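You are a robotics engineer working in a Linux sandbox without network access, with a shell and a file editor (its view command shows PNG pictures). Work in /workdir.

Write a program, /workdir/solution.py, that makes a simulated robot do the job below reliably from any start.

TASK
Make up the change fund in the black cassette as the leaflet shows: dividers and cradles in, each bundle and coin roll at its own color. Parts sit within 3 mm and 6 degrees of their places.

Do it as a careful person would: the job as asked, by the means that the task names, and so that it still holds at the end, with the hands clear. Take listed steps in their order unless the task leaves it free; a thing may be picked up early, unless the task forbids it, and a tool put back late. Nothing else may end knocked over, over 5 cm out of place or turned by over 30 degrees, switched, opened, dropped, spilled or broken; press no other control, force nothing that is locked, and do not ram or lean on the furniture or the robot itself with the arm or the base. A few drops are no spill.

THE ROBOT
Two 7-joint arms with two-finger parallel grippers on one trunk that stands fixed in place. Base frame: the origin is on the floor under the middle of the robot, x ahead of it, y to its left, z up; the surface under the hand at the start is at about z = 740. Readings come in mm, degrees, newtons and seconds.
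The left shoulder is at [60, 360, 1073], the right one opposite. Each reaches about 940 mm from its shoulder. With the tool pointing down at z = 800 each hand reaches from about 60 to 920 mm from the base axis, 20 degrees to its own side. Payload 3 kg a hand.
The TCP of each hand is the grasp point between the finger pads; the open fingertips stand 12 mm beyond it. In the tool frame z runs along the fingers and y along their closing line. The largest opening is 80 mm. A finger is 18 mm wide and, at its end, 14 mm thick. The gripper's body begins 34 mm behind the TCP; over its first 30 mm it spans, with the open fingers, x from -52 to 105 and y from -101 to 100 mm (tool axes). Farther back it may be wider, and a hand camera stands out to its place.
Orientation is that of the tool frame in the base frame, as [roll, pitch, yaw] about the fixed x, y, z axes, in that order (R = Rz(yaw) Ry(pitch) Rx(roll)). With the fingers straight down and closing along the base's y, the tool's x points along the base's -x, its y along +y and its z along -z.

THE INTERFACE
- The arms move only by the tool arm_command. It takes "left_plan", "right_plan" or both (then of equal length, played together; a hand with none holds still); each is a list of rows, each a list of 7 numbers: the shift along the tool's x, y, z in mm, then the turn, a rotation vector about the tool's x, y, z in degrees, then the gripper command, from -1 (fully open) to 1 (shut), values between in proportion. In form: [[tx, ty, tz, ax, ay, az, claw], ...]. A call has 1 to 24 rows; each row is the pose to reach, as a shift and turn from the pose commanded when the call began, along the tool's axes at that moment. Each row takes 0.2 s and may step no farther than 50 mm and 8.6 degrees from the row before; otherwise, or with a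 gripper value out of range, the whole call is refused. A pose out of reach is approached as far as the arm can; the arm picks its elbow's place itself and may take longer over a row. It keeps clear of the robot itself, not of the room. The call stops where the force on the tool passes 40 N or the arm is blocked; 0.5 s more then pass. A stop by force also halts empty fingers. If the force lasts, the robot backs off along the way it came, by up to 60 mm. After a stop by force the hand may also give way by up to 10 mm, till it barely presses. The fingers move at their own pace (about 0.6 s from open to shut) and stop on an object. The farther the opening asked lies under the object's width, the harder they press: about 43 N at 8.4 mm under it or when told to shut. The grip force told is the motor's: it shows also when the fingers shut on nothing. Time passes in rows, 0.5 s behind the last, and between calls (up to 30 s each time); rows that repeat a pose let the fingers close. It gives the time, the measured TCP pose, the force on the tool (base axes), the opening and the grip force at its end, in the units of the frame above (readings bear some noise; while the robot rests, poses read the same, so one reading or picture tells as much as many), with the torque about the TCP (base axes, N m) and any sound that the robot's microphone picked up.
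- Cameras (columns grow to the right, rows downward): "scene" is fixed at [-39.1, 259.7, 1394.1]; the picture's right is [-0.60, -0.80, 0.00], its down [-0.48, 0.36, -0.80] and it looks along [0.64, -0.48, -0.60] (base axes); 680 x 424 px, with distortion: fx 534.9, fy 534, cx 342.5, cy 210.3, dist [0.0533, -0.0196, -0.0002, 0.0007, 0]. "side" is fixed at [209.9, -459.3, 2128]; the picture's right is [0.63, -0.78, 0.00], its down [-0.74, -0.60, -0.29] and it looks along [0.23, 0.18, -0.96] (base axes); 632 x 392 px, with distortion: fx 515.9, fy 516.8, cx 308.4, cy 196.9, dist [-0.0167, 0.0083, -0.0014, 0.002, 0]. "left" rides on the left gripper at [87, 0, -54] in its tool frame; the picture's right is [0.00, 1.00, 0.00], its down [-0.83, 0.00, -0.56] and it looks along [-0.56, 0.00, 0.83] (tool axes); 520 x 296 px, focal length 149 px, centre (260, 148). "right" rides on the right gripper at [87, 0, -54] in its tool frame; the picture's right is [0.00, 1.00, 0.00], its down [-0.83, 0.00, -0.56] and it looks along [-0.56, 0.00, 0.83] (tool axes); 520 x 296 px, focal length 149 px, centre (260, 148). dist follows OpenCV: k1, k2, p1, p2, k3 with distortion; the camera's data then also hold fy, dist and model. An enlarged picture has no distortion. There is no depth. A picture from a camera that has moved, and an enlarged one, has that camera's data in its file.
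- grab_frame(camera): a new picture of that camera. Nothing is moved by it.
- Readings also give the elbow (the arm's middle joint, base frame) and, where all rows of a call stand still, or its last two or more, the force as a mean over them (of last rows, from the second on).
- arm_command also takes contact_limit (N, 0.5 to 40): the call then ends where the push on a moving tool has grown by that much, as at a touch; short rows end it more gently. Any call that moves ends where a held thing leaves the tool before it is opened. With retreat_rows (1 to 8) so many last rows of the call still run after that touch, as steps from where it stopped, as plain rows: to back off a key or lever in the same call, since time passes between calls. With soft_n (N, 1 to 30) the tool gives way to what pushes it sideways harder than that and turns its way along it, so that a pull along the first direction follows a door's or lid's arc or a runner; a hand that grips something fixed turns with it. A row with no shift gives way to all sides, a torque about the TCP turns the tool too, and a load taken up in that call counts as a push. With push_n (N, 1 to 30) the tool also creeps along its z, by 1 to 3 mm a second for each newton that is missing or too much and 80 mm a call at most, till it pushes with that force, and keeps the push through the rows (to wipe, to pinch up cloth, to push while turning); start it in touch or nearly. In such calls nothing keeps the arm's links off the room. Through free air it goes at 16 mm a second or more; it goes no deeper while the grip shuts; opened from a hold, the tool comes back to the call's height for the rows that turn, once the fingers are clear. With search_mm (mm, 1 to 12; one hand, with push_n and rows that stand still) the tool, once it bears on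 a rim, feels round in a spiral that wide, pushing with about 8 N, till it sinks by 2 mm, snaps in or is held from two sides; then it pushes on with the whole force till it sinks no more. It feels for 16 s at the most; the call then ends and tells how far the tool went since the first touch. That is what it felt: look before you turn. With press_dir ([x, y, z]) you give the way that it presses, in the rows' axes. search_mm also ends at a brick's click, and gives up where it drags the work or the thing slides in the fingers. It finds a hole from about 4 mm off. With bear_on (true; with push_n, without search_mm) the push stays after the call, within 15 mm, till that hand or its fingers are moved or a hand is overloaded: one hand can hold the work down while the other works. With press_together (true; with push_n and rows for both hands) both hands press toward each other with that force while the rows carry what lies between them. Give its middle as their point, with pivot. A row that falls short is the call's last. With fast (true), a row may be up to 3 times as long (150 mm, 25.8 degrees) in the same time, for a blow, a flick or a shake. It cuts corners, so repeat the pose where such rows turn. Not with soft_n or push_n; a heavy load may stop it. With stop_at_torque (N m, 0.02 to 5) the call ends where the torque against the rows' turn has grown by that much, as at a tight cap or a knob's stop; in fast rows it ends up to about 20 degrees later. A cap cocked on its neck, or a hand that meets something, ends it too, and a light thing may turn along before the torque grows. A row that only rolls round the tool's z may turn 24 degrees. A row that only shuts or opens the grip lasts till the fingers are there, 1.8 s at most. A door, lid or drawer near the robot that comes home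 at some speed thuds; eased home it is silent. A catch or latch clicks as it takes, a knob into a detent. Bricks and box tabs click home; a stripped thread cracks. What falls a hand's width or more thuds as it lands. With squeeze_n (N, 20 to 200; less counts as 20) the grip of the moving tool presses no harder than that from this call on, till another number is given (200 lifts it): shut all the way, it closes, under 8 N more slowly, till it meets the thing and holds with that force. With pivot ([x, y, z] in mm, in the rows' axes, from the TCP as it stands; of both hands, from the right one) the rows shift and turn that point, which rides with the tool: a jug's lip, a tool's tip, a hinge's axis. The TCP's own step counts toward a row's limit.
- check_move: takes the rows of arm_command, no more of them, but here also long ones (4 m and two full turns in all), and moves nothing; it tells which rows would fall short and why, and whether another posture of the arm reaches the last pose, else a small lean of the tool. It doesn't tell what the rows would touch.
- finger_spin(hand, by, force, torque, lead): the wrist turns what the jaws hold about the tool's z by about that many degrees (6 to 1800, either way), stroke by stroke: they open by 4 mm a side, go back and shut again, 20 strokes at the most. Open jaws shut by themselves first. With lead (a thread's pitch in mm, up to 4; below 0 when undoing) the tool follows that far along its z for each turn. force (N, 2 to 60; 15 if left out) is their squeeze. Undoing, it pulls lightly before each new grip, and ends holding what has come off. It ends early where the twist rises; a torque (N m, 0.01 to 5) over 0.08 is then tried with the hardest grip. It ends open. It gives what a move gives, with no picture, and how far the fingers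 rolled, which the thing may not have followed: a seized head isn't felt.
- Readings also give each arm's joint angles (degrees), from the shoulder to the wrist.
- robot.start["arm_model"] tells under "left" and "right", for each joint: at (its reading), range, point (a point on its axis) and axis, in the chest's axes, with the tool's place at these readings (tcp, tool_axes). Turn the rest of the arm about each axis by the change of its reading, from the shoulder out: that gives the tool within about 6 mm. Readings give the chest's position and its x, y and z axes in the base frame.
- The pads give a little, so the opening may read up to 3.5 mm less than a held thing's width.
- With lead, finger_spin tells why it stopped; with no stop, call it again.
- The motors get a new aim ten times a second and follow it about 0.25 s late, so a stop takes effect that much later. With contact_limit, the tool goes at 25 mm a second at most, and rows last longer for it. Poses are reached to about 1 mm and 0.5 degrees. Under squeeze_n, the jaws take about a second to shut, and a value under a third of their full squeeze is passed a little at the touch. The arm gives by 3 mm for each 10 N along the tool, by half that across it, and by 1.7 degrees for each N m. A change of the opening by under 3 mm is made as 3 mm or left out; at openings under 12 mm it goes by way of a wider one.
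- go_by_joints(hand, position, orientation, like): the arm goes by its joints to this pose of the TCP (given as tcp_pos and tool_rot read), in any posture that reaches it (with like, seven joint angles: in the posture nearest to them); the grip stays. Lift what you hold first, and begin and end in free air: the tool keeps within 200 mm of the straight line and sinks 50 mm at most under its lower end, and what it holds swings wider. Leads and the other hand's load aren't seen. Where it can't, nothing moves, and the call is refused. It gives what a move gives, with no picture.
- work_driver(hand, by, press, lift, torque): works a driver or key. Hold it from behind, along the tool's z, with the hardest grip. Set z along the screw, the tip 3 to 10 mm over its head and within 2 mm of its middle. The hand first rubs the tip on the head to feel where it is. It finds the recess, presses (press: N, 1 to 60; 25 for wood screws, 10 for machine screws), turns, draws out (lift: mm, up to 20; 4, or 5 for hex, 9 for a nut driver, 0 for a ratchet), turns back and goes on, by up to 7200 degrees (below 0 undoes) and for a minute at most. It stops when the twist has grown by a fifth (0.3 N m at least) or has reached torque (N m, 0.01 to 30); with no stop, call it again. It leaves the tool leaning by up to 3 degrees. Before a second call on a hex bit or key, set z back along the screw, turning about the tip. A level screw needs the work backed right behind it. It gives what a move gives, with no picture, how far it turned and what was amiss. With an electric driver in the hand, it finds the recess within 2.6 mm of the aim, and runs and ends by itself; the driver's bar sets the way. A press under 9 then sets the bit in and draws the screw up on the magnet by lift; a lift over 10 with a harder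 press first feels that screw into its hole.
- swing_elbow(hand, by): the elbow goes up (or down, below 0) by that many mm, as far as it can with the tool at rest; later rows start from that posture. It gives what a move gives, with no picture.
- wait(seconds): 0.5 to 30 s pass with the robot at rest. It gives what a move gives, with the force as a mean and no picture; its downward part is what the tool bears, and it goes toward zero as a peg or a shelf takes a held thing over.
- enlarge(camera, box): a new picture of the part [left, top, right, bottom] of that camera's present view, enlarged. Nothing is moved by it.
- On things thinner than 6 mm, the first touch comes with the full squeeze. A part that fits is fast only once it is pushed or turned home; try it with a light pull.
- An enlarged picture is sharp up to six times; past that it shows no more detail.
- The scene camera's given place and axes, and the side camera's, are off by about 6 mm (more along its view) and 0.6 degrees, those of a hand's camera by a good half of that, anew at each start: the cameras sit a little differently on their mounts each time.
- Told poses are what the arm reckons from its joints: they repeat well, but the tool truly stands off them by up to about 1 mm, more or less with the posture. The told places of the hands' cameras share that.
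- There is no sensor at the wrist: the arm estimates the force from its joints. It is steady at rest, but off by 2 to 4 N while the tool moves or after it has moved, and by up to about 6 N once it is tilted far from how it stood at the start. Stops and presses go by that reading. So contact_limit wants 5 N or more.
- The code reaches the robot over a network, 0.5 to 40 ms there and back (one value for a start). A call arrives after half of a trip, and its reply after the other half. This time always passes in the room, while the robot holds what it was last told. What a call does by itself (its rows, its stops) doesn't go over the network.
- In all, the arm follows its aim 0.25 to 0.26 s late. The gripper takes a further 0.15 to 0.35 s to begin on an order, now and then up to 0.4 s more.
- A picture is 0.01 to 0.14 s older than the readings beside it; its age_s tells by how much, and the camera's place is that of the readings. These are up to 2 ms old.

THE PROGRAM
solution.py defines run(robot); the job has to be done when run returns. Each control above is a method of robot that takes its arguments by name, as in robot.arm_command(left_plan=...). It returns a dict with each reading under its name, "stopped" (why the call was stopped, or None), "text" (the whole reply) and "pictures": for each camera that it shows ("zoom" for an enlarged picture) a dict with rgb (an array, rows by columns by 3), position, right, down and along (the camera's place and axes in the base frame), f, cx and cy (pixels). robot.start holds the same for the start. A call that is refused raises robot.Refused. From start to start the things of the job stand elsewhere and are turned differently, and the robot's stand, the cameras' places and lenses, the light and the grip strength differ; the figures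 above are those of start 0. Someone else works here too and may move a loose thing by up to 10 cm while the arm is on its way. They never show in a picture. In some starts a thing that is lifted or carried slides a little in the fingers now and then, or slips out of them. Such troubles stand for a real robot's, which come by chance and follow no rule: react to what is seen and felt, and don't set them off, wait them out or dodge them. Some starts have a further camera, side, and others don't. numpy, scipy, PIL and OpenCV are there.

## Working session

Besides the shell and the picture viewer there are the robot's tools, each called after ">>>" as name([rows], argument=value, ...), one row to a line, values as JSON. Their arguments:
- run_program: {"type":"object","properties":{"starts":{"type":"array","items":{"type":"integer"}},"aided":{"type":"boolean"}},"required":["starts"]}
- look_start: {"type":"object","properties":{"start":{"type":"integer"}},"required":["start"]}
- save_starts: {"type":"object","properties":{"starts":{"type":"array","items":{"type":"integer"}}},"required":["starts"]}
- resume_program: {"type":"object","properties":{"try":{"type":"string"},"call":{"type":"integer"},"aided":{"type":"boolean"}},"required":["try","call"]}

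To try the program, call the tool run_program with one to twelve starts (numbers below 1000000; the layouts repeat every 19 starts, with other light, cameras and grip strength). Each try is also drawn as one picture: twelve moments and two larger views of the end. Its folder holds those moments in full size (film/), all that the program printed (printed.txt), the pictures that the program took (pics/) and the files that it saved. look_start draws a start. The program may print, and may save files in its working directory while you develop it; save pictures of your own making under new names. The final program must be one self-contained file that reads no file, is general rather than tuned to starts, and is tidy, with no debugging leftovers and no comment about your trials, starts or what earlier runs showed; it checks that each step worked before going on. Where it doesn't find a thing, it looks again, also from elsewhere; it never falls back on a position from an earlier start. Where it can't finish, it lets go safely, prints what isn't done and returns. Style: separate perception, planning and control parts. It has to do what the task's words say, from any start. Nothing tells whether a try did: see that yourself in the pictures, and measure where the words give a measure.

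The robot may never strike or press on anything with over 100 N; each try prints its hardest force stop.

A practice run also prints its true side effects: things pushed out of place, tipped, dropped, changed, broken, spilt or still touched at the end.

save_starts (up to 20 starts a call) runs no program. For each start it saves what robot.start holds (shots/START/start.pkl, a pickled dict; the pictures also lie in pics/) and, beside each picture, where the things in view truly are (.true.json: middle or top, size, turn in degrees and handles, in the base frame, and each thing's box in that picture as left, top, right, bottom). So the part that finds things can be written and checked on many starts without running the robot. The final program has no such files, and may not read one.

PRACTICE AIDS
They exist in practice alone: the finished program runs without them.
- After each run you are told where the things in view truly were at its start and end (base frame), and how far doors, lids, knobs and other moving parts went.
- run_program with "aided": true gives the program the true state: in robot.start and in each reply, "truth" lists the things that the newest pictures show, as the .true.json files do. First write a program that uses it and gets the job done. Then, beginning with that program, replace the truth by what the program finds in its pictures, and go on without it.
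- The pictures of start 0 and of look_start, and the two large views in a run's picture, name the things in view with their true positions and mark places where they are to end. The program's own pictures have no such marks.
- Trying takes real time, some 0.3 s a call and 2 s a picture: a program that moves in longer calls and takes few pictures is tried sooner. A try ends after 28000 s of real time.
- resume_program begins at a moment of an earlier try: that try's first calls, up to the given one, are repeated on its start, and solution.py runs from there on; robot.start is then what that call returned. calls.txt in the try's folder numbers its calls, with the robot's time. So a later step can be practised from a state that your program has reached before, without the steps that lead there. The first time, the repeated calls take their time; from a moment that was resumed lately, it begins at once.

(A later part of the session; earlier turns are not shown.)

```bash
cd /workdir; ls; wc -l src/*; cat build.sh; cat src/0_head.py; cat src/6_job.py
```

```text
__pycache__
acc.py
build.sh
cal.py
col.py
core.py
dbg.py
dev.py
ed.py
l.sh
lg.sh
lib0.py
m_cas.py
m_cr.py
m_rack.py
m_roll.py
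meas.py
mont.py
odd.py
off.py
pics
runs
shots
show.py
solution.py
src
src_v1
src_v2
src_v3
start0
t1.py
t2.py
t3.py
v
x1.py
x2.py
x3.py
    16 src/0_head.py
   126 src/1_geometry.py
   331 src/2_models.py
   759 src/3_perception.py
   395 src/4_planning.py
   148 src/5_control.py
   367 src/6_job.py
  2142 total
#!/bin/bash
# build.sh [extra dev files...] | build.sh final
cd /workdir
cat src/[0-9]_*.py dbg.py > core.py
if [ "$1" = final ]; then cat src/[0-9]_*.py | grep -v '#dbg$' > solution.py; else cat core.py "$@" > solution.py; fi
python3 -m py_compile solution.py
"""Makes up the change fund: dividers, cradles, coin rolls and bill bundles go into the cassette.

The file has five parts: geometry, models of the things, perception, planning and control,
followed by the job that ties them together. Lengths are in mm, angles in degrees, and
poses are 4 x 4 matrices in the robot's base frame unless their name says otherwise.
"""
import contextlib
import heapq
import itertools
from dataclasses import dataclass, field
from functools import cache, cached_property

import cv2
import numpy as np
from scipy.spatial.transform import Rotation


# ======================================================================================
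# The job
# ======================================================================================

# Where the left hand's camera goes, with the hand's yaw and lean; the right hand's are mirrored.
FIRST_STATIONS = (((480, 0, 1080), -20, -8), ((480, 260, 1080), 0, -8), ((450, 520, 1080), 10, -8))
# The same, counted from the cassette.
CALIBRATION_STATIONS = (((-140, 20, 250), 0, 8), ((-70, 140, 200), -55, 0),
                        ((-40, 20, 230), -15, -22), ((-120, -30, 190), 20, 0))
SURVEY_STATIONS = (((-110, 290, 330), 0, -10), ((-20, 240, 260), -15, -5), ((-200, 430, 300), 10, -12),
                   ((-250, 120, 280), -10, -15), ((60, 440, 280), 0, -5), ((-100, 20, 300), -20, -10))
# Where a part is offered to its seat, try after try: mm along it and across it.
OFFERS = ((0, 0), (0, 0), (0, 0.7), (0, -0.7), (1.5, 0), (-1.5, 0), (0, 1.5), (0, -1.5), (3, 0), (-3, 0))
ATTEMPTS = 10


class Job:
    def __init__(self, robot):
        self.scene = Scene()
        self.arms = {side: Arm(robot, side) for side in ("left", "right")}

    # ---- Getting about ----

    def rise(self, arm):
        if arm.move(Airspace(self.scene, arm).over(arm.aim), step=20):
            raise Setback(f"the {arm.side} arm was stopped as it rose")

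    def travel(self, arm, goal, opening=None):
        self.rise(arm)
        arm.asked_opening = arm.asked_opening if opening is None else opening
        if arm.move(*Airspace(self.scene, arm).route(goal)):
            raise Setback(f"the {arm.side} arm was stopped on its way")

    def hover(self, arm, hand, opening=None):
        self.travel(arm, Airspace(self.scene, arm, opening).over(hand), opening)

    def park(self, arm):
        rest = hand_pose((430, 540 * arm.sign, TABLE_Z + 260))
        if np.linalg.norm(offset(arm.tool, rest)) > 5:
            self.travel(arm, rest)

    def other(self, arm):
        return next(other for other in self.arms.values() if other is not arm)

    def call_up(self, side):
        """The arm of this side, with the other one out of its way."""
        self.park(self.other(self.arms[side]))
        return self.arms[side]

    def look(self, arm, eye, yaw, lean, points=None):
        self.hover(arm, camera_station(arm, eye, yaw, lean), MAX_OPENING)
        view = arm.look(points)
        if arm.camera.table_color is None:
            arm.camera.table_color = measure_table_color(view)
        return view

    def look_from(self, arm, station, origin=np.zeros(3), points=None):
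        (x, y, z), yaw, lean = station
        return self.look(arm, origin + (x, y * arm.sign, z), yaw * arm.sign, lean, points)

    def look_around(self, middle, areas=None):
        """Views of a place from three sides, enlarged to each of these sets of points or to its surroundings."""
        arm = self.call_up("left" if middle[1] > -40 else "right")
        spot, ahead = np.append(middle[:2], TABLE_Z + 30), heading(middle - arm.kinematics.shoulder)
        areas = areas or [spot + grid((-110, 110), (-110, 110), (0,))]
        eyes = {yaw: transform(pose(spot, Z * yaw), (-95, 0, 195)) for yaw in ahead + np.array([-65, 0, 65])}
        return [self.look(arm, eye, yaw, -8, area) for yaw, eye in eyes.items() for area in areas]

    # ---- Getting to know the table ----

    def find_cassette(self):
        """Tells which arm has found it."""
        for station, side in itertools.product(FIRST_STATIONS, self.arms):
            frame = self.scene.locate_cassette(self.look_from(self.call_up(side), station), on_table)
            if frame is not None:
                self.scene.move_cassette(frame)
                return side
        raise Setback("the cassette was not found")

    def calibrate(self, arm):
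        """Learns on the cassette how the arm's camera sits, and reads the cassette's colors."""
        scene, cassette, views, seen_at = self.scene, self.scene.cassette, [], []
        for station in 2 * CALIBRATION_STATIONS:
            view = self.look_from(arm, station, cassette.position, cassette.corners if views else None)
            frame = scene.locate_cassette(view, within(cassette.position, 40 if views else 140))
            if frame is not None:
                views.append(view)
                seen_at.append(frame)
                scene.move_cassette(level(frame))
            if len(views) == len(CALIBRATION_STATIONS):
                break
        if len(views) < 2:
            raise Setback(f"the {arm.side} hand's camera did not make out the cassette")
        scene.move_cassette(calibrate(views, cassette.shape, seen_at))
        log("calibrated", departure(scene.cassette.frame, np.eye(4)), offset(np.eye(4), arm.camera.mount_error))  #dbg
        if not scene.parts:
            scene.read_plan(views)
        if scene.leaflet.frame is None:
            scene.find_leaflet([views[0], self.look_from(arm, SURVEY_STATIONS[0], cassette.position)])

    def survey(self, arm, parts, enough):
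        """Looks from one station after another till all these parts are found this well."""
        scene, quality = self.scene, dict.fromkeys(parts, 0.0)
        for station in SURVEY_STATIONS:
            unsure = [part for part in parts if quality[part] < enough]
            if not unsure:
                break
            view = self.look_from(arm, station, scene.cassette.position)
            for part in sorted(unsure, key=lambda part: -part.shape.size[2]):
                fit = scene.search(part, view)
                if is_found(fit) and fit.quality > quality[part]:
                    part.frame, quality[part] = fit.frame, fit.quality
                    if part.lost_at is None:
                        scene.infer_rack()

    def get_to_know(self):
        first = self.find_cassette()
        for side in sorted(self.arms, key=lambda side: side != first):
            arm = self.call_up(side)
            self.calibrate(arm)
            self.survey(arm, [part for part in self.scene.parts if HANDLING[part.shape.kind].side == side], FOUND)
        if not self.scene.parts:
            raise Setback("the colors of the cassette could not be read")

    def examine(self, part):
        """Checks a find, if there is one, from close by; a divider is looked at end by end."""
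        if part.frame is not None:
            areas = [part.corners]
            if part.shape.kind == "divider":
                areas = [(part.corners + 2 * transform(part.frame, X * x)) / 3 for x in (-75, 75)]
            self.scene.examine(part, self.look_around(part.position, areas))

    def locate(self, part):
        """Looks for a part where it was last, then over the whole table, then closely all around."""
        usual = self.arms[HANDLING[part.shape.kind].side]
        last = self.scene.cassette.position + 250 * usual.sign * Y if part.lost_at is None else part.lost_at

        def look_at(spot):
            self.scene.review(self.look_around(spot), spot, part)

        def look_over_table(arm):
            self.survey(self.call_up(arm.side), [part], SURE)

        spots = np.array([transform(pose(last, Z * angle), 220 * X) for angle in range(0, 360, 60)])
        searches = [(look_at, last), (look_over_table, usual), (look_over_table, self.other(usual))]
        for search, where in searches + [(look_at, spot) for spot in spots[on_table(spots)]]:
            search(where)
            self.examine(part)
            if part.frame is not None:
                return
        raise Missing("it was not found")

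    # ---- Taking up ----

    def close_in(self, arm, part, grasp):
        """Slides the open fingers over the part and shuts them."""
        target, opening = part.frame @ grasp.taking, arm.asked_opening
        standoff = backed_off(target, 1.15 * grasp.depth + 4)
        stopped = arm.move(standoff)
        if not stopped:
            arm.settle(standoff, 10, 0.9)
        if stopped or arm.advance(target, 8, 4) > 3.5 or not arm.take(part, target @ inverse(grasp.grip), grasp.width):
            self.scene.misses.append(target)
            arm.set_opening(opening)
            arm.move(backed_off(arm.aim, 50))
            raise Setback("the fingers missed it")

    def lift_off(self, arm, opening):
        """Raises the load gently, and puts it back if it is caught in something."""
        start = arm.aim
        if arm.advance(raised(start, 20), 9, 5) > 5:
            self.scene.misses.append(start)
            arm.advance(start, 15, 5)
            arm.let_go(opening)
            raise Setback("it is caught")

    def pick(self, part):
        """Takes the part after a last look from close by; gives the arm that holds it, or None if it is hemmed in."""
        for _ in range(4):
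            pick = plan_pick(self.scene, list(self.arms.values()), part, part.frame)
            if pick is None:
                return None
            log(" pick", pick.arm.side, pick.grasp.grip[:3, 3], pick.grasp.grip[:3, 2], "cost", pick.grasp.cost, "opening", pick.opening)  #dbg
            arm, expected = self.call_up(pick.arm.side), part.frame
            above = backed_off(expected @ pick.grasp.taking, pick.grasp.depth)
            central = shifted(above, (part.position - (expected @ pick.grasp.taking)[:3, 3]) * (1, 1, 0))
            aside = np.linalg.norm(central - above) > 40 and arm.kinematics.reaches(raised(central, 50))
            self.hover(arm, central if aside else above, pick.opening)
            if not self.scene.track(part, [arm.look(part.corners, 15)]):
                break
            if separation(part.shape, part.frame, expected) < 6:
                if aside:
                    self.hover(arm, above)
                self.close_in(arm, part, pick.grasp)
                self.lift_off(arm, pick.opening)
                return arm
        raise Setback("it is not where it was seen")

    def push_free(self, part):
        push = plan_push(self.scene, list(self.arms.values()), part)
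        if push is None:
            raise Missing("there is no room to take it")
        log(" push", push.start[:3, 3], push.end[:3, 3])  #dbg
        arm = self.call_up(push.arm.side)
        self.hover(arm, push.start, 0.0)
        if arm.advance(push.start, 8, 5) < 4:
            arm.advance(push.end, 15, 4)
            arm.move(between(arm.aim, push.start, 0.15))

    def look_at_load(self, arm):
        view = arm.look(transform(arm.aim @ inverse(arm.grip), arm.load.shape.corners), 8)
        grip = self.scene.track_in_hand(arm.load, view, arm.grip)
        arm.grip = arm.grip if grip is None else grip
        arm.load.frame = arm.tool @ inverse(arm.grip)

    def hand_over(self, giver):
        """Passes a part that is held by the wrong faces to the other hand, which takes it from above."""
        part, taker = giver.load, self.other(giver)
        self.rise(giver)
        self.look_at_load(giver)
        plan = plan_handover(self.scene, giver, taker, part, giver.grip)
        if plan is None:
            raise Setback("the other hand cannot take it over")
        log(" handover", departure(plan.frame, np.eye(4)), plan.grasp.grip[:3, 3], plan.grasp.grip[:3, 2])  #dbg
        self.travel(giver, plan.frame @ giver.grip)
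        self.look_at_load(giver)
        self.travel(taker, backed_off(part.frame @ plan.grasp.grip, WITHDRAWAL), plan.grasp.width + HANDOVER_GAP)
        giver.rest()
        self.close_in(taker, part, plan.grasp)
        giver.let_go(min(giver.grip_width + HANDOVER_GAP, MAX_OPENING))
        giver.move(backed_off(giver.aim, WITHDRAWAL))
        return self.call_up(taker.side)

    # ---- Putting down ----

    def put(self, arm):
        """Lowers the load into its place till it meets the bottom, and lets go."""
        scene, part, turn = self.scene, arm.load, None
        handling, width = HANDLING[part.shape.kind], part.shape.size[1]
        for along, across in OFFERS:
            turn = plan_put(scene, arm, part, arm.grip, turn)[1]
            if turn is None:
                raise Setback("it cannot be put in as it is held")
            self.hover(arm, scene.place_of(part, turn) @ arm.grip)
            scene.track_cassette([arm.look()])
            self.look_at_load(arm)
            if plan_put(scene, arm, part, arm.grip, turn)[1] != turn:
                continue
            target = scene.place_of(part, turn) @ pose((along, across, 0)) @ arm.grip
            approach = raised(target, handling.entry + 3)
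            if arm.move(at_height(target, arm.aim[2, 3]), approach, step=20):
                continue
            arm.settle(approach, part.shape.size[0] / 2, handling.play)
            short = arm.advance(raised(target, -3), 10, 2.5) - 3
            log("  sunk", departure(arm.tool, target))  #dbg
            if short < 1 + 0.25 * handling.entry:
                arm.let_go(min(best_opening(arm.tool, width, scene.things(without=part))[0], width + 6))
                return
        raise Setback("it did not go in")

    def set_down(self, arm):
        """Stands the load on a free spot of the table, else on what is under it, and lets go."""
        hand = plan_set_down(self.scene, arm, arm.load)
        log(" set down", hand if hand is None else hand[:3, 3])  #dbg
        if hand is not None:
            self.hover(arm, hand)
        arm.advance(at_height(arm.aim, TABLE_Z), 8, 2.5)
        arm.let_go(min(arm.grip_width + 16, MAX_OPENING))

    def free_hands(self):
        for arm in self.arms.values():
            for _ in range(3):
                if arm.load is not None:
                    with contextlib.suppress(Setback):
                        self.set_down(self.call_up(arm.side))

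    # ---- One part after another ----

    def inspect(self, arm, part):
        self.rise(arm)
        self.scene.track_cassette([arm.look()])
        if not self.scene.confirm(part, [arm.look(part.corners, 8)]):
            raise Setback("it does not seem to sit right")
        log(" result", part, self.scene.misplacement(part, part.frame))  #dbg

    def attempt(self, part):
        """One try at a part; tells whether it now sits in its place."""
        looked_for = part.frame is None
        if looked_for:
            self.locate(part)
        if self.scene.is_in_place(part, part.frame):
            return True
        arm = self.pick(part)
        if arm is None:
            if looked_for:
                self.push_free(part)
            return False
        if not is_from_above(arm.grip):
            arm = self.hand_over(arm)
        self.put(arm)
        self.inspect(arm, part)
        return True

    def install(self, part):
        log("==", part)  #dbg
        for _ in range(ATTEMPTS):
            try:
                part.seated = self.attempt(part)
            except Setback as setback:
                log("SETBACK", setback)  #dbg
                print(f"The {part}: {setback}.")
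                self.free_hands()
                if isinstance(setback, Missing):
                    return
            if part.seated:
                return
            if part.frame is not None:
                part.lose()

    def is_due(self, part):
        """Whether the part is still out and what it rests on or between is in."""
        kind, color = {"roll": ("cradle", part.shape.color), "bundle": ("divider", None)}.get(part.shape.kind, (0, 0))
        needed = [other for other in self.scene.parts if (other.shape.kind, other.shape.color) == (kind, color)]
        return not part.seated and all(other.seated for other in needed)

    def install_all(self):
        for _, group in itertools.groupby(self.scene.parts, lambda part: part.shape.kind):
            for part in 2 * list(group):  # one that was hemmed in may be free once the others are in
                if self.is_due(part):
                    self.install(part)

    def check_over(self):
        """Looks whether the parts that are in, as far as they show, have stayed in their places."""
        views = self.look_around(self.scene.cassette.position)
        self.scene.track_cassette(views)
        for part in self.scene.parts:
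            if part.seated and part.shape.kind != "divider":
                if not self.scene.confirm(part, views):
                    log("RECHECK", part, self.scene.misplacement(part, part.frame))  #dbg
                    part.lose()
                else: log("FINAL", part, self.scene.misplacement(part, part.frame))  #dbg

    def work(self):
        self.get_to_know()
        self.install_all()
        self.check_over()
        self.install_all()

    def finish(self):
        """Leaves the hands empty and clear of the work, and tells how it stands."""
        self.free_hands()
        for arm in self.arms.values():
            with contextlib.suppress(Setback):
                self.park(arm)
        left_out = [str(part) for part in self.scene.parts if not part.seated] if self.scene.parts else ["everything"]
        print(f"Not done: {', '.join(left_out)}." if left_out else "The change fund is made up.")


def run(robot):
    job = Job(robot)
    try:
        job.work()
    except Setback as setback:
        print(f"Stopped: {setback}.")
    finally:
        job.finish()
```

```bash
cd /workdir; cat src/1_geometry.py src/2_models.py
```

```text
# ======================================================================================
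# Geometry
# ======================================================================================

X, Y, Z = np.eye(3)


def pose(position=(0, 0, 0), turn=(0, 0, 0)):
    """The pose with this position and this rotation vector."""
    result = np.eye(4)
    result[:3, :3] = cv2.Rodrigues(np.radians(np.asarray(turn, float)))[0]
    result[:3, 3] = position
    return result


def pose_from_axes(position, axes):
    result = pose(position)
    result[:3, :3] = Rotation.from_matrix(axes).as_matrix()
    return result


def inverse(frame):
    result = np.eye(4)
    result[:3, :3] = frame[:3, :3].T
    result[:3, 3] = -frame[:3, :3].T @ frame[:3, 3]
    return result


def transform(frame, points):
    return np.asarray(points, float) @ frame[:3, :3].T + frame[:3, 3]


def rotation_vector(matrix):
    return Rotation.from_matrix(matrix).as_rotvec(degrees=True)


def offset(start, end):
    """Shift and turn from start to end, along the axes of start."""
    step = inverse(start) @ end
    return np.concatenate([step[:3, 3], rotation_vector(step[:3, :3])])


def nudged(frame, step):
    """The pose shifted and turned about its own origin, along the base axes."""
    result = pose(turn=step[3:6]) @ frame
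    result[:3, 3] = frame[:3, 3] + step[:3]
    return result


def departure(frame, guess):
    """Shift and turn from the guess to the pose, along the base axes."""
    return np.concatenate([frame[:3, 3] - guess[:3, 3], rotation_vector(frame[:3, :3] @ guess[:3, :3].T)])


def aligning(direction, goal):
    """The least turn that brings the direction onto the goal."""
    return pose(turn=Rotation.align_vectors(goal, direction)[0].as_rotvec(degrees=True))


def between(start, end, share):
    step = offset(start, end) * share
    return start @ pose(step[:3], step[3:])


def shifted(frame, shift):
    """The pose moved along the base axes."""
    return pose(shift) @ frame


def raised(frame, height):
    return shifted(frame, (0, 0, height))


def at_height(frame, z):
    return raised(frame, z - frame[2, 3])


def heading(direction):
    return np.degrees(np.arctan2(direction[1], direction[0]))


def angle_between(first, second):
    return np.degrees(np.arccos(np.clip(unit(first) @ unit(second), -1, 1)))


def wrapped(angle):
    return (angle + 180) % 360 - 180


def unit(vectors):
    return vectors / np.maximum(np.linalg.norm(vectors, axis=-1, keepdims=True), 1e-9)


def grid(*axes):
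    return np.array(list(itertools.product(*axes)), float)


def box(x, y, z):
    """A box as its lowest and its highest corner, from its extent along each axis."""
    return np.array([sorted(x), sorted(y), sorted(z)], float).T


def box_corners(corners):
    return grid(*corners.T)


def entry_shares(starts, rays, boxes, margin):
    """After what share of its length each ray enters one of the boxes, grown by the margin; inf if it does not."""
    starts, rays = starts[..., None, :], np.where(np.abs(rays) < 1e-9, 1e-9, rays)[:, None]
    low, high = (boxes[:, 0] - margin - starts) / rays, (boxes[:, 1] + margin - starts) / rays
    enters, leaves = np.minimum(low, high).max(2), np.maximum(low, high).min(2)
    return np.where((enters < leaves) & (leaves > 0), enters, np.inf).min(1)


def blocked(points, eye, boxes, margin):
    """Which points one of the boxes, grown by the margin, hides from the eye."""
    return entry_shares(points, eye - points, boxes, margin) < 1


def box_distance(points, boxes):
    """Distance of each point to the nearest box; below zero inside one."""
    excess = np.maximum(boxes[:, 0] - points[:, None], points[:, None] - boxes[:, 1])
    outside = np.linalg.norm(np.maximum(excess, 0), axis=2)
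    return (outside + np.minimum(excess.max(2), 0)).min(1)


# ======================================================================================
# Models of the things and of the hand
# ======================================================================================

TABLE_Z = 740.0
HUES = {"red": 0, "orange": 22, "yellow": 49, "green": 141, "blue": 225, "purple": 261}
COLORS = tuple(HUES)

BILL_FLOOR = 8.0
POCKET_FLOOR = 12.0
CASSETTE_TRAY = 22.0
CASSETTE_WALL = 42.0
SLOT_YS = (75.0, 104.0, 46.0)
BAY_YS = (118.5, 89.5, 60.5, 31.5)
POCKETS = ((48.5, -95.0), (48.5, -27.0), (-48.5, -95.0), (-48.5, -27.0))
CRADLE_FLOOR = 14.6
RACK_SLOTS, RACK_PITCH = 7, 38.0
LEAFLET_TILT = 33.0
HOLDER_FLOOR = 5.0  # of the rack and of the rolls' tray
ROLL_SIZES = {"red": (77.0, 19.55), "blue": (79.0, 21.7), "green": (69.0, 18.4), "orange": (71.0, 24.76)}

FINGERTIP = 12.0
FINGER_PROFILE = ((12.0, 14.4), (-5.5, 14.6), (-23.0, 25.5), (-34.0, 25.5))  # tool z, thickness
HAND_BODY = np.array([box((-24, 24), (-101, 101), (-110, -34)),
                      box((-52, -24), (-20, 20), (-80, -38)),
                      box((24, 105), (-18, 18), (-95, -44))])


@dataclass
class Edges:
    """Points along edges, each with its direction and the normals of the two faces that meet there."""
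    points: np.ndarray
    directions: np.ndarray
    normals: np.ndarray
    outline_only: np.ndarray

    @classmethod
    def along(cls, lines, spacing):
        rows = []
        for start, end, first, second, outline_only in lines:
            start, end = np.array(start, float), np.array(end, float)
            count = max(1, round(np.linalg.norm(end - start) / spacing))
            for share in (np.arange(count) + 0.5) / count:
                rows.append((start + share * (end - start), unit(end - start), (first, second), outline_only))
        return cls(*(np.array(column) for column in zip(*rows)))

    def faces_seen(self, eyes):
        depth = (self.normals * self.points[:, None]).sum(2)
        return (eyes @ self.normals[:, i].T > depth[:, i] for i in (0, 1))

    def outlining(self, eyes):
        """Which points lie on the outline as seen from each eye."""
        return np.logical_xor(*self.faces_seen(eyes))

    def facing(self, eyes):
        """Which points show as an edge from each eye, if nothing stands before them."""
        first, second = self.faces_seen(eyes)
        return np.where(self.outline_only, first ^ second, first | second)


class Shape:
    """What a thing looks like and the room it takes, in its own frame: x along it, z up."""

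    def __init__(self, kind, size, boxes, bold_lines, fine_lines, spots, color=None):
        self.kind, self.color = kind, color
        self.look = color or ("grey" if kind in ("divider", "leaflet") else kind)  # the material that gives it away
        self.size = np.array(size, float)
        self.boxes = np.array(boxes)
        self.bold = Edges.along(bold_lines, max(size) / 8)
        spacing = max(2.5, max(size) / 70)
        self.edges = Edges.along(bold_lines + fine_lines, spacing)
        self.is_bold = np.arange(len(self.edges.points)) < len(Edges.along(bold_lines, spacing).points)
        self.spots, self.spot_normals = (np.array([spot[i] for spot in spots], float) for i in (0, 1))
        self.spot_labels = [spot[2] for spot in spots]

    def __str__(self):
        return f"{self.color} {self.kind}" if self.color else self.kind

    @cached_property
    def corners(self):
        return np.vstack([box_corners(corners) for corners in self.boxes])

    @cached_property
    def bounds(self):
        return np.array([[self.corners.min(0), self.corners.max(0)]])

    @cached_property
    def radius(self):
        return np.linalg.norm(self.corners, axis=1).max()

    @cached_property
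    def surface(self):
        return np.vstack([box_surface(corners, 6.0) for corners in self.boxes])

    @cached_property
    def core(self):
        """Points well inside it."""
        points = self.bounds[0, 0] + np.ptp(self.bounds[0], axis=0) * grid(np.linspace(0.06, 0.94, 12), *[(0.3, 0.5, 0.7)] * 2)
        return points[box_distance(points, self.boxes) < 0]


def line(start, end, first, second=None, outline_only=False):
    return start, end, first, first if second is None else second, outline_only


def rectangle_lines(x, y, z):
    corners = [(x[0], y[0], z), (x[1], y[0], z), (x[1], y[1], z), (x[0], y[1], z)]
    return [line(corners[i - 1], corners[i], Z) for i in range(4)]


def box_lines(corners):
    lines = []
    for axis in range(3):
        first, second = (axis + 1) % 3, (axis + 2) % 3
        for i, j in itertools.product((0, 1), repeat=2):
            ends = corners.copy()
            ends[:, first], ends[:, second] = corners[i, first], corners[j, second]
            lines.append(line(*ends, np.eye(3)[first] * (2 * i - 1), np.eye(3)[second] * (2 * j - 1)))
    return lines


def box_surface(corners, spacing):
    counts = np.ceil((corners[1] - corners[0]) / spacing).astype(int) + 1
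    points = grid(*(np.linspace(low, high, n) for low, high, n in zip(*corners, counts)))
    return points[(np.isclose(points, corners[0]) | np.isclose(points, corners[1])).any(1)]


def mirrored(lines, *axes):
    """The lines together with their mirror images across these axes."""
    for axis in axes:
        flip = 1 - 2 * axis
        lines = lines + [(a * flip, b * flip, m * flip, n * flip, only) for a, b, m, n, only in lines]
    return lines


def around(middle, half):
    return middle - half, middle + half


def cassette_shape():
    """The origin lies under its middle; the bill box is on the +y side, its color tabs at -x."""
    floor, tray, wall = POCKET_FLOOR, CASSETTE_TRAY, CASSETTE_WALL
    boxes = [box((-100, 100), (-135, 15), (0, floor)), box((-100, 100), (15, 135), (0, BILL_FLOOR)),
             box((-100, 100), (15, 23), (0, wall)), box((-100, 100), (127, 135), (0, wall)),
             box((-3, 3), (-135, 15), (0, tray))]
    boxes += [box((-100, 100), y, (0, tray)) for y in ((-135, -115.5), (-74.5, -47.5), (-6.5, 15))]
    for side in (-1, 1):
        boxes += [box((94 * side, 100 * side), (-135, 15), (0, tray)),
                  box((88.5 * side, 100 * side), (15, 135), (0, wall))]
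        boxes += [box((81 * side, 100 * side), around(y, 11.65), (0, wall - 1)) for y in BAY_YS]
    bold = mirrored([line((100, 15, wall), (100, 135, wall), Z, X),
                     line((100, -135, tray), (100, 15, tray), Z, X),
                     line((100, -135, 0), (100, 135, 0), -Z, X)], X)
    bold += [line((-100, 135, wall), (100, 135, wall), Z, Y), line((-100, 135, 0), (100, 135, 0), -Z, Y),
             line((-100, -135, tray), (100, -135, tray), Z, -Y), line((-100, -135, 0), (100, -135, 0), -Z, -Y)]
    fine = [line((-100, 15, wall), (100, 15, wall), Z, -Y)]
    spots = [((x, y, wall), Z, "dark") for x, y in grid((-60, 0, 60, 94), (19, 131))]
    spots += [((x, y, tray), Z, "dark") for x, y in grid((-70, 0, 70), (-126, -61, 4))]
    for x, y in POCKETS:
        bold += rectangle_lines(around(x, 35.05), around(y, 15.05), floor + 0.8)
        fine += rectangle_lines(around(x, 45.5), around(y, 20.5), tray - 1)
        spots += [((x + dx, y, floor), Z, "vivid") for dx in (-20, 0, 20)]
    for y in BAY_YS:
        bold += rectangle_lines((-98, -85), around(y, 8.55), wall + 0.75)
        fine += mirrored([line((81, y - 8, wall - 1), (81, y + 8, wall - 1), Z)], X)
        spots += [((-91.5, y, wall), Z, "vivid")]
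    return Shape("cassette", (200, 270, wall), boxes, bold, fine, spots)


def divider_shape():
    body, ridge = box((-80, 80), (-6, 6), (-22, 19)), box((-77, 77), (-3, 3), (-22, 22))
    tongues = box((-88, 88), (-2.5, 2.5), (-20, 17.6))
    bold = mirrored([line((-80, 6, 19), (80, 6, 19), unit(Y + Z), Y), line((-80, 6, -21), (80, 6, -21), -Z, Y)], Y)
    bold += mirrored([line((88, 2.5, -20), (88, 2.5, 17.6), X, Y), line((80, 6, -20), (80, 6, 19), X, Y),
                      line((80, 2.5, 17.6), (88, 2.5, 17.6), Z, Y), line((80, 0, 19), (80, 6, 19), Z, X),
                      line((88, 0, 17.6), (88, 2.5, 17.6), Z, X)], X, Y)
    fine = mirrored([line((0, 3, 22), (77, 3, 22), Z, unit(Y + Z)), line((77, 0, 22), (77, 3, 22), Z, unit(X + Z)),
                     line((77, 3, 22), (80, 6, 19), unit(X + Z), unit(Y + Z)),
                     line((88, 0, -20), (88, 2.5, -20), -Z, X), line((80, 2.5, -20), (88, 2.5, -20), -Z, Y)], X, Y)
    spots = []
    for x, side in grid(np.linspace(-72, 72, 9), (-1, 1)):
        spots += [((x, 0, 22 * side), Z * side, "grey"), ((x, 6 * side, 8), Y * side, "grey")]
    return Shape("divider", (176, 12, 44), [body, ridge, tongues], bold, fine, spots)


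def bundle_shape(color):
    body = box((-78, 78), (-5.4, 5.4), (-33, 33))
    band = mirrored([line((25, 0, 33), (25, 5.4, 33), Z), line((25, 5.4, 0), (25, 5.4, 33), Y)], X, Y, Z)
    spots = []
    for x, side in grid((-70, -50, -32, -19, -7, 7, 19, 32, 50, 70), (-1, 1)):
        label = color if abs(x) < 25 else "paper"
        spots += [((x, 0, 33 * side), Z * side, label)]
        spots += [((x, 5.4 * side, z), Y * side, label) for z in (-27, 27)]
    return Shape("bundle", (156, 10.8, 66), [body], box_lines(body) + band, [], spots, color)


def cradle_shape(color):
    length, diameter = ROLL_SIZES[color]
    end, side, floor = length / 2 + 1, diameter / 2 + 0.75, CRADLE_FLOOR - 13
    boxes = [box((-45, 45), (-20, 20), (-11, floor))]
    for i, j in grid((-1, 1), (-1, 1)):
        boxes += [box((16 * i, 45 * i), (side * j, 20 * j), (-11, 12.5)),
                  box((end * i, 45 * i), (-20, 20), (-11, 12.5))]
    bold = mirrored([line((17, 20, 13), (45, 20, 13), Z, Y), line((45, 0, 13), (45, 20, 13), Z, X),
                     line((0, 20, -10.5), (45, 20, -10.5), -Z, Y), line((45, 0, -10.5), (45, 20, -10.5), -Z, X),
                     line((45, 20, -10.5), (45, 20, 13), X, Y), line((0, 20, floor), (16, 20, floor), Z, Y),
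                     line((16, 20, floor), (16, 20, 12), -X, Y), line((16, side, 12), (16, 20, 12), Z, -X)], X, Y)
    fine = mirrored([line((16, side, 12), (end, side, 12), Z, -Y), line((end, 0, 12), (end, side, 12), Z, -X),
                     line((16, side, floor), (16, 20, floor), Z), line((16, side, floor), (16, side, 12), -X, -Y),
                     line((16, side, floor), (end, side, floor), Z), line((end, 0, floor), (end, side, floor), Z)], X, Y)
    spots = []
    for x, j in grid((-40, -22, 22, 40), (-1, 1)):
        spots += [((x, 16 * j, 13), Z, color), ((x / 2, 10 * j, floor), Z, color),
                  ((x, 20 * j, -4), Y * j, color), ((x, 20 * j, 8), Y * j, color), ((x, 14 * j, -13), -Z, color)]
    return Shape("cradle", (90, 40, 26), boxes, bold, fine, spots, color)


def roll_shape(color):
    length, diameter = ROLL_SIZES[color]
    half, radius, step = length / 2, diameter / 2, np.radians(15)

    def radial(angle):
        return np.array([0, np.cos(angle), np.sin(angle)])

    bold, fine, spots = [], [], []
    for k, angle in enumerate(np.arange(24) * step):
        normal, before, after = radial(angle), radial(angle - step / 2), radial(angle + step / 2)

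        def arc(x, r, *normals, outline_only=False):
            return mirrored([line(X * x + r * before, X * x + r * after, *normals, outline_only=outline_only)], X)

        bevel, flank = unit(normal + X), normal * radius
        bold += [line(flank - X * (half - 3), flank + X * (half - 3), before, after, True)]
        rims = arc(half - 1.2, radius, normal, bevel, outline_only=True)
        rims += arc(half, radius - 1.2, bevel, X, outline_only=True)
        rings = arc(0.777 * half, radius, normal)
        (fine if k % 2 else bold).extend(rims + rings)
        fine += arc(0.708 * half, radius, normal)
        if k % 3 == 0:
            spots += [(X * share * half + flank, normal, color) for share in (-0.88, -0.64, 0, 0.64, 0.88)]
    body = box((-half, half), around(0, radius), around(0, radius))
    return Shape("roll", (length, diameter, diameter), [body], bold, fine, spots, color)


def rack_shape(slots):
    body = box((-60, 60), around(0, slots * RACK_PITCH / 2 + 1), (0, 20))
    return Shape("rack", body[1] - body[0], [body], box_lines(body), [], [((0, 0, 20), Z, "grey")])


def leaflet_shape():
    """The origin is the middle of its lower edge; z runs up the sheet, which faces -x and has its stand behind."""
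    width, height = 430.0, 310.0
    sheet = box((0, 160), around(0, width / 2), (0, height))
    corners = [(0, -width / 2, 0), (0, width / 2, 0), (0, width / 2, height), (0, -width / 2, height)]
    lines = [line(corners[i - 1], corners[i], -X) for i in range(4)]
    spots = [((0, y, z), -X, "white") for y, z in grid((-208, 208), (6, 80, 160, 240))]
    for y in range(-195, 196, 65):
        spots += [((0, y, 6), -X, "white"), ((0, y, -8), -X, "table")]
    return Shape("leaflet", (3, width, height), [sheet], lines, [], spots)


def finger_boxes(opening):
    return np.array([box((-11, 11), (side * opening / 2, side * (opening / 2 + thickness)), (front, back))
                     for side in (-1, 1)
                     for (front, _), (back, thickness) in zip(FINGER_PROFILE, FINGER_PROFILE[1:])])


@cache
def finger_points(opening):
    depths, thicknesses = np.array(FINGER_PROFILE[::-1]).T
    points = []
    for side, x, z, share in grid((-1, 1), (-9, 0, 9), np.linspace(-34, FINGERTIP, 13), np.linspace(0, 1, 8)):
        points.append((x, side * (opening / 2 + share * np.interp(z, depths, thicknesses)), z))
    return np.array(points)


HAND_BODY_POINTS = np.vstack([box_surface(corners, 9.0) for corners in HAND_BODY])


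def hand_points(opening):
    return np.vstack([finger_points(opening), HAND_BODY_POINTS])


@dataclass(eq=False)
class Thing:
    """A thing with its pose as last seen; a part also has its place, as a pose in the cassette."""
    shape: Shape
    frame: np.ndarray = None
    place: np.ndarray = None
    seated: bool = False
    lost_at: np.ndarray = None  # where it was last, while its pose is not known

    def __str__(self):
        return str(self.shape)

    @property
    def position(self):
        return self.frame[:3, 3]

    @property
    def corners(self):
        return transform(self.frame, self.shape.corners)

    def lose(self):
        self.lost_at, self.frame, self.seated = self.position, None, False


def distance_to(points, things, limit):
    """The least distance of the points to these things, if it is under the limit; below zero inside one."""
    middle = points.mean(0)
    radius = np.linalg.norm(points - middle, axis=1).max()
    for thing in things:
        if np.linalg.norm(thing.position - middle) - thing.shape.radius - radius > limit:
            continue
        local = transform(inverse(thing.frame), points)
        near = local[box_distance(local, thing.shape.bounds) < max(limit, 0)]
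        if len(near):
            limit = min(limit, box_distance(near, thing.shape.boxes).min())
    return limit


def distance_inside(points, things):
    """How deep each point lies in one of these things; below zero outside them all."""
    depths = [-box_distance(transform(inverse(thing.frame), points), thing.shape.boxes) for thing in things]
    return np.max([np.full(len(points), -1.0), *depths], 0)


def clearance(points, things):
    """The least distance of the points to the table and to these things."""
    return distance_to(points, things, points[:, 2].min() - TABLE_Z)
```

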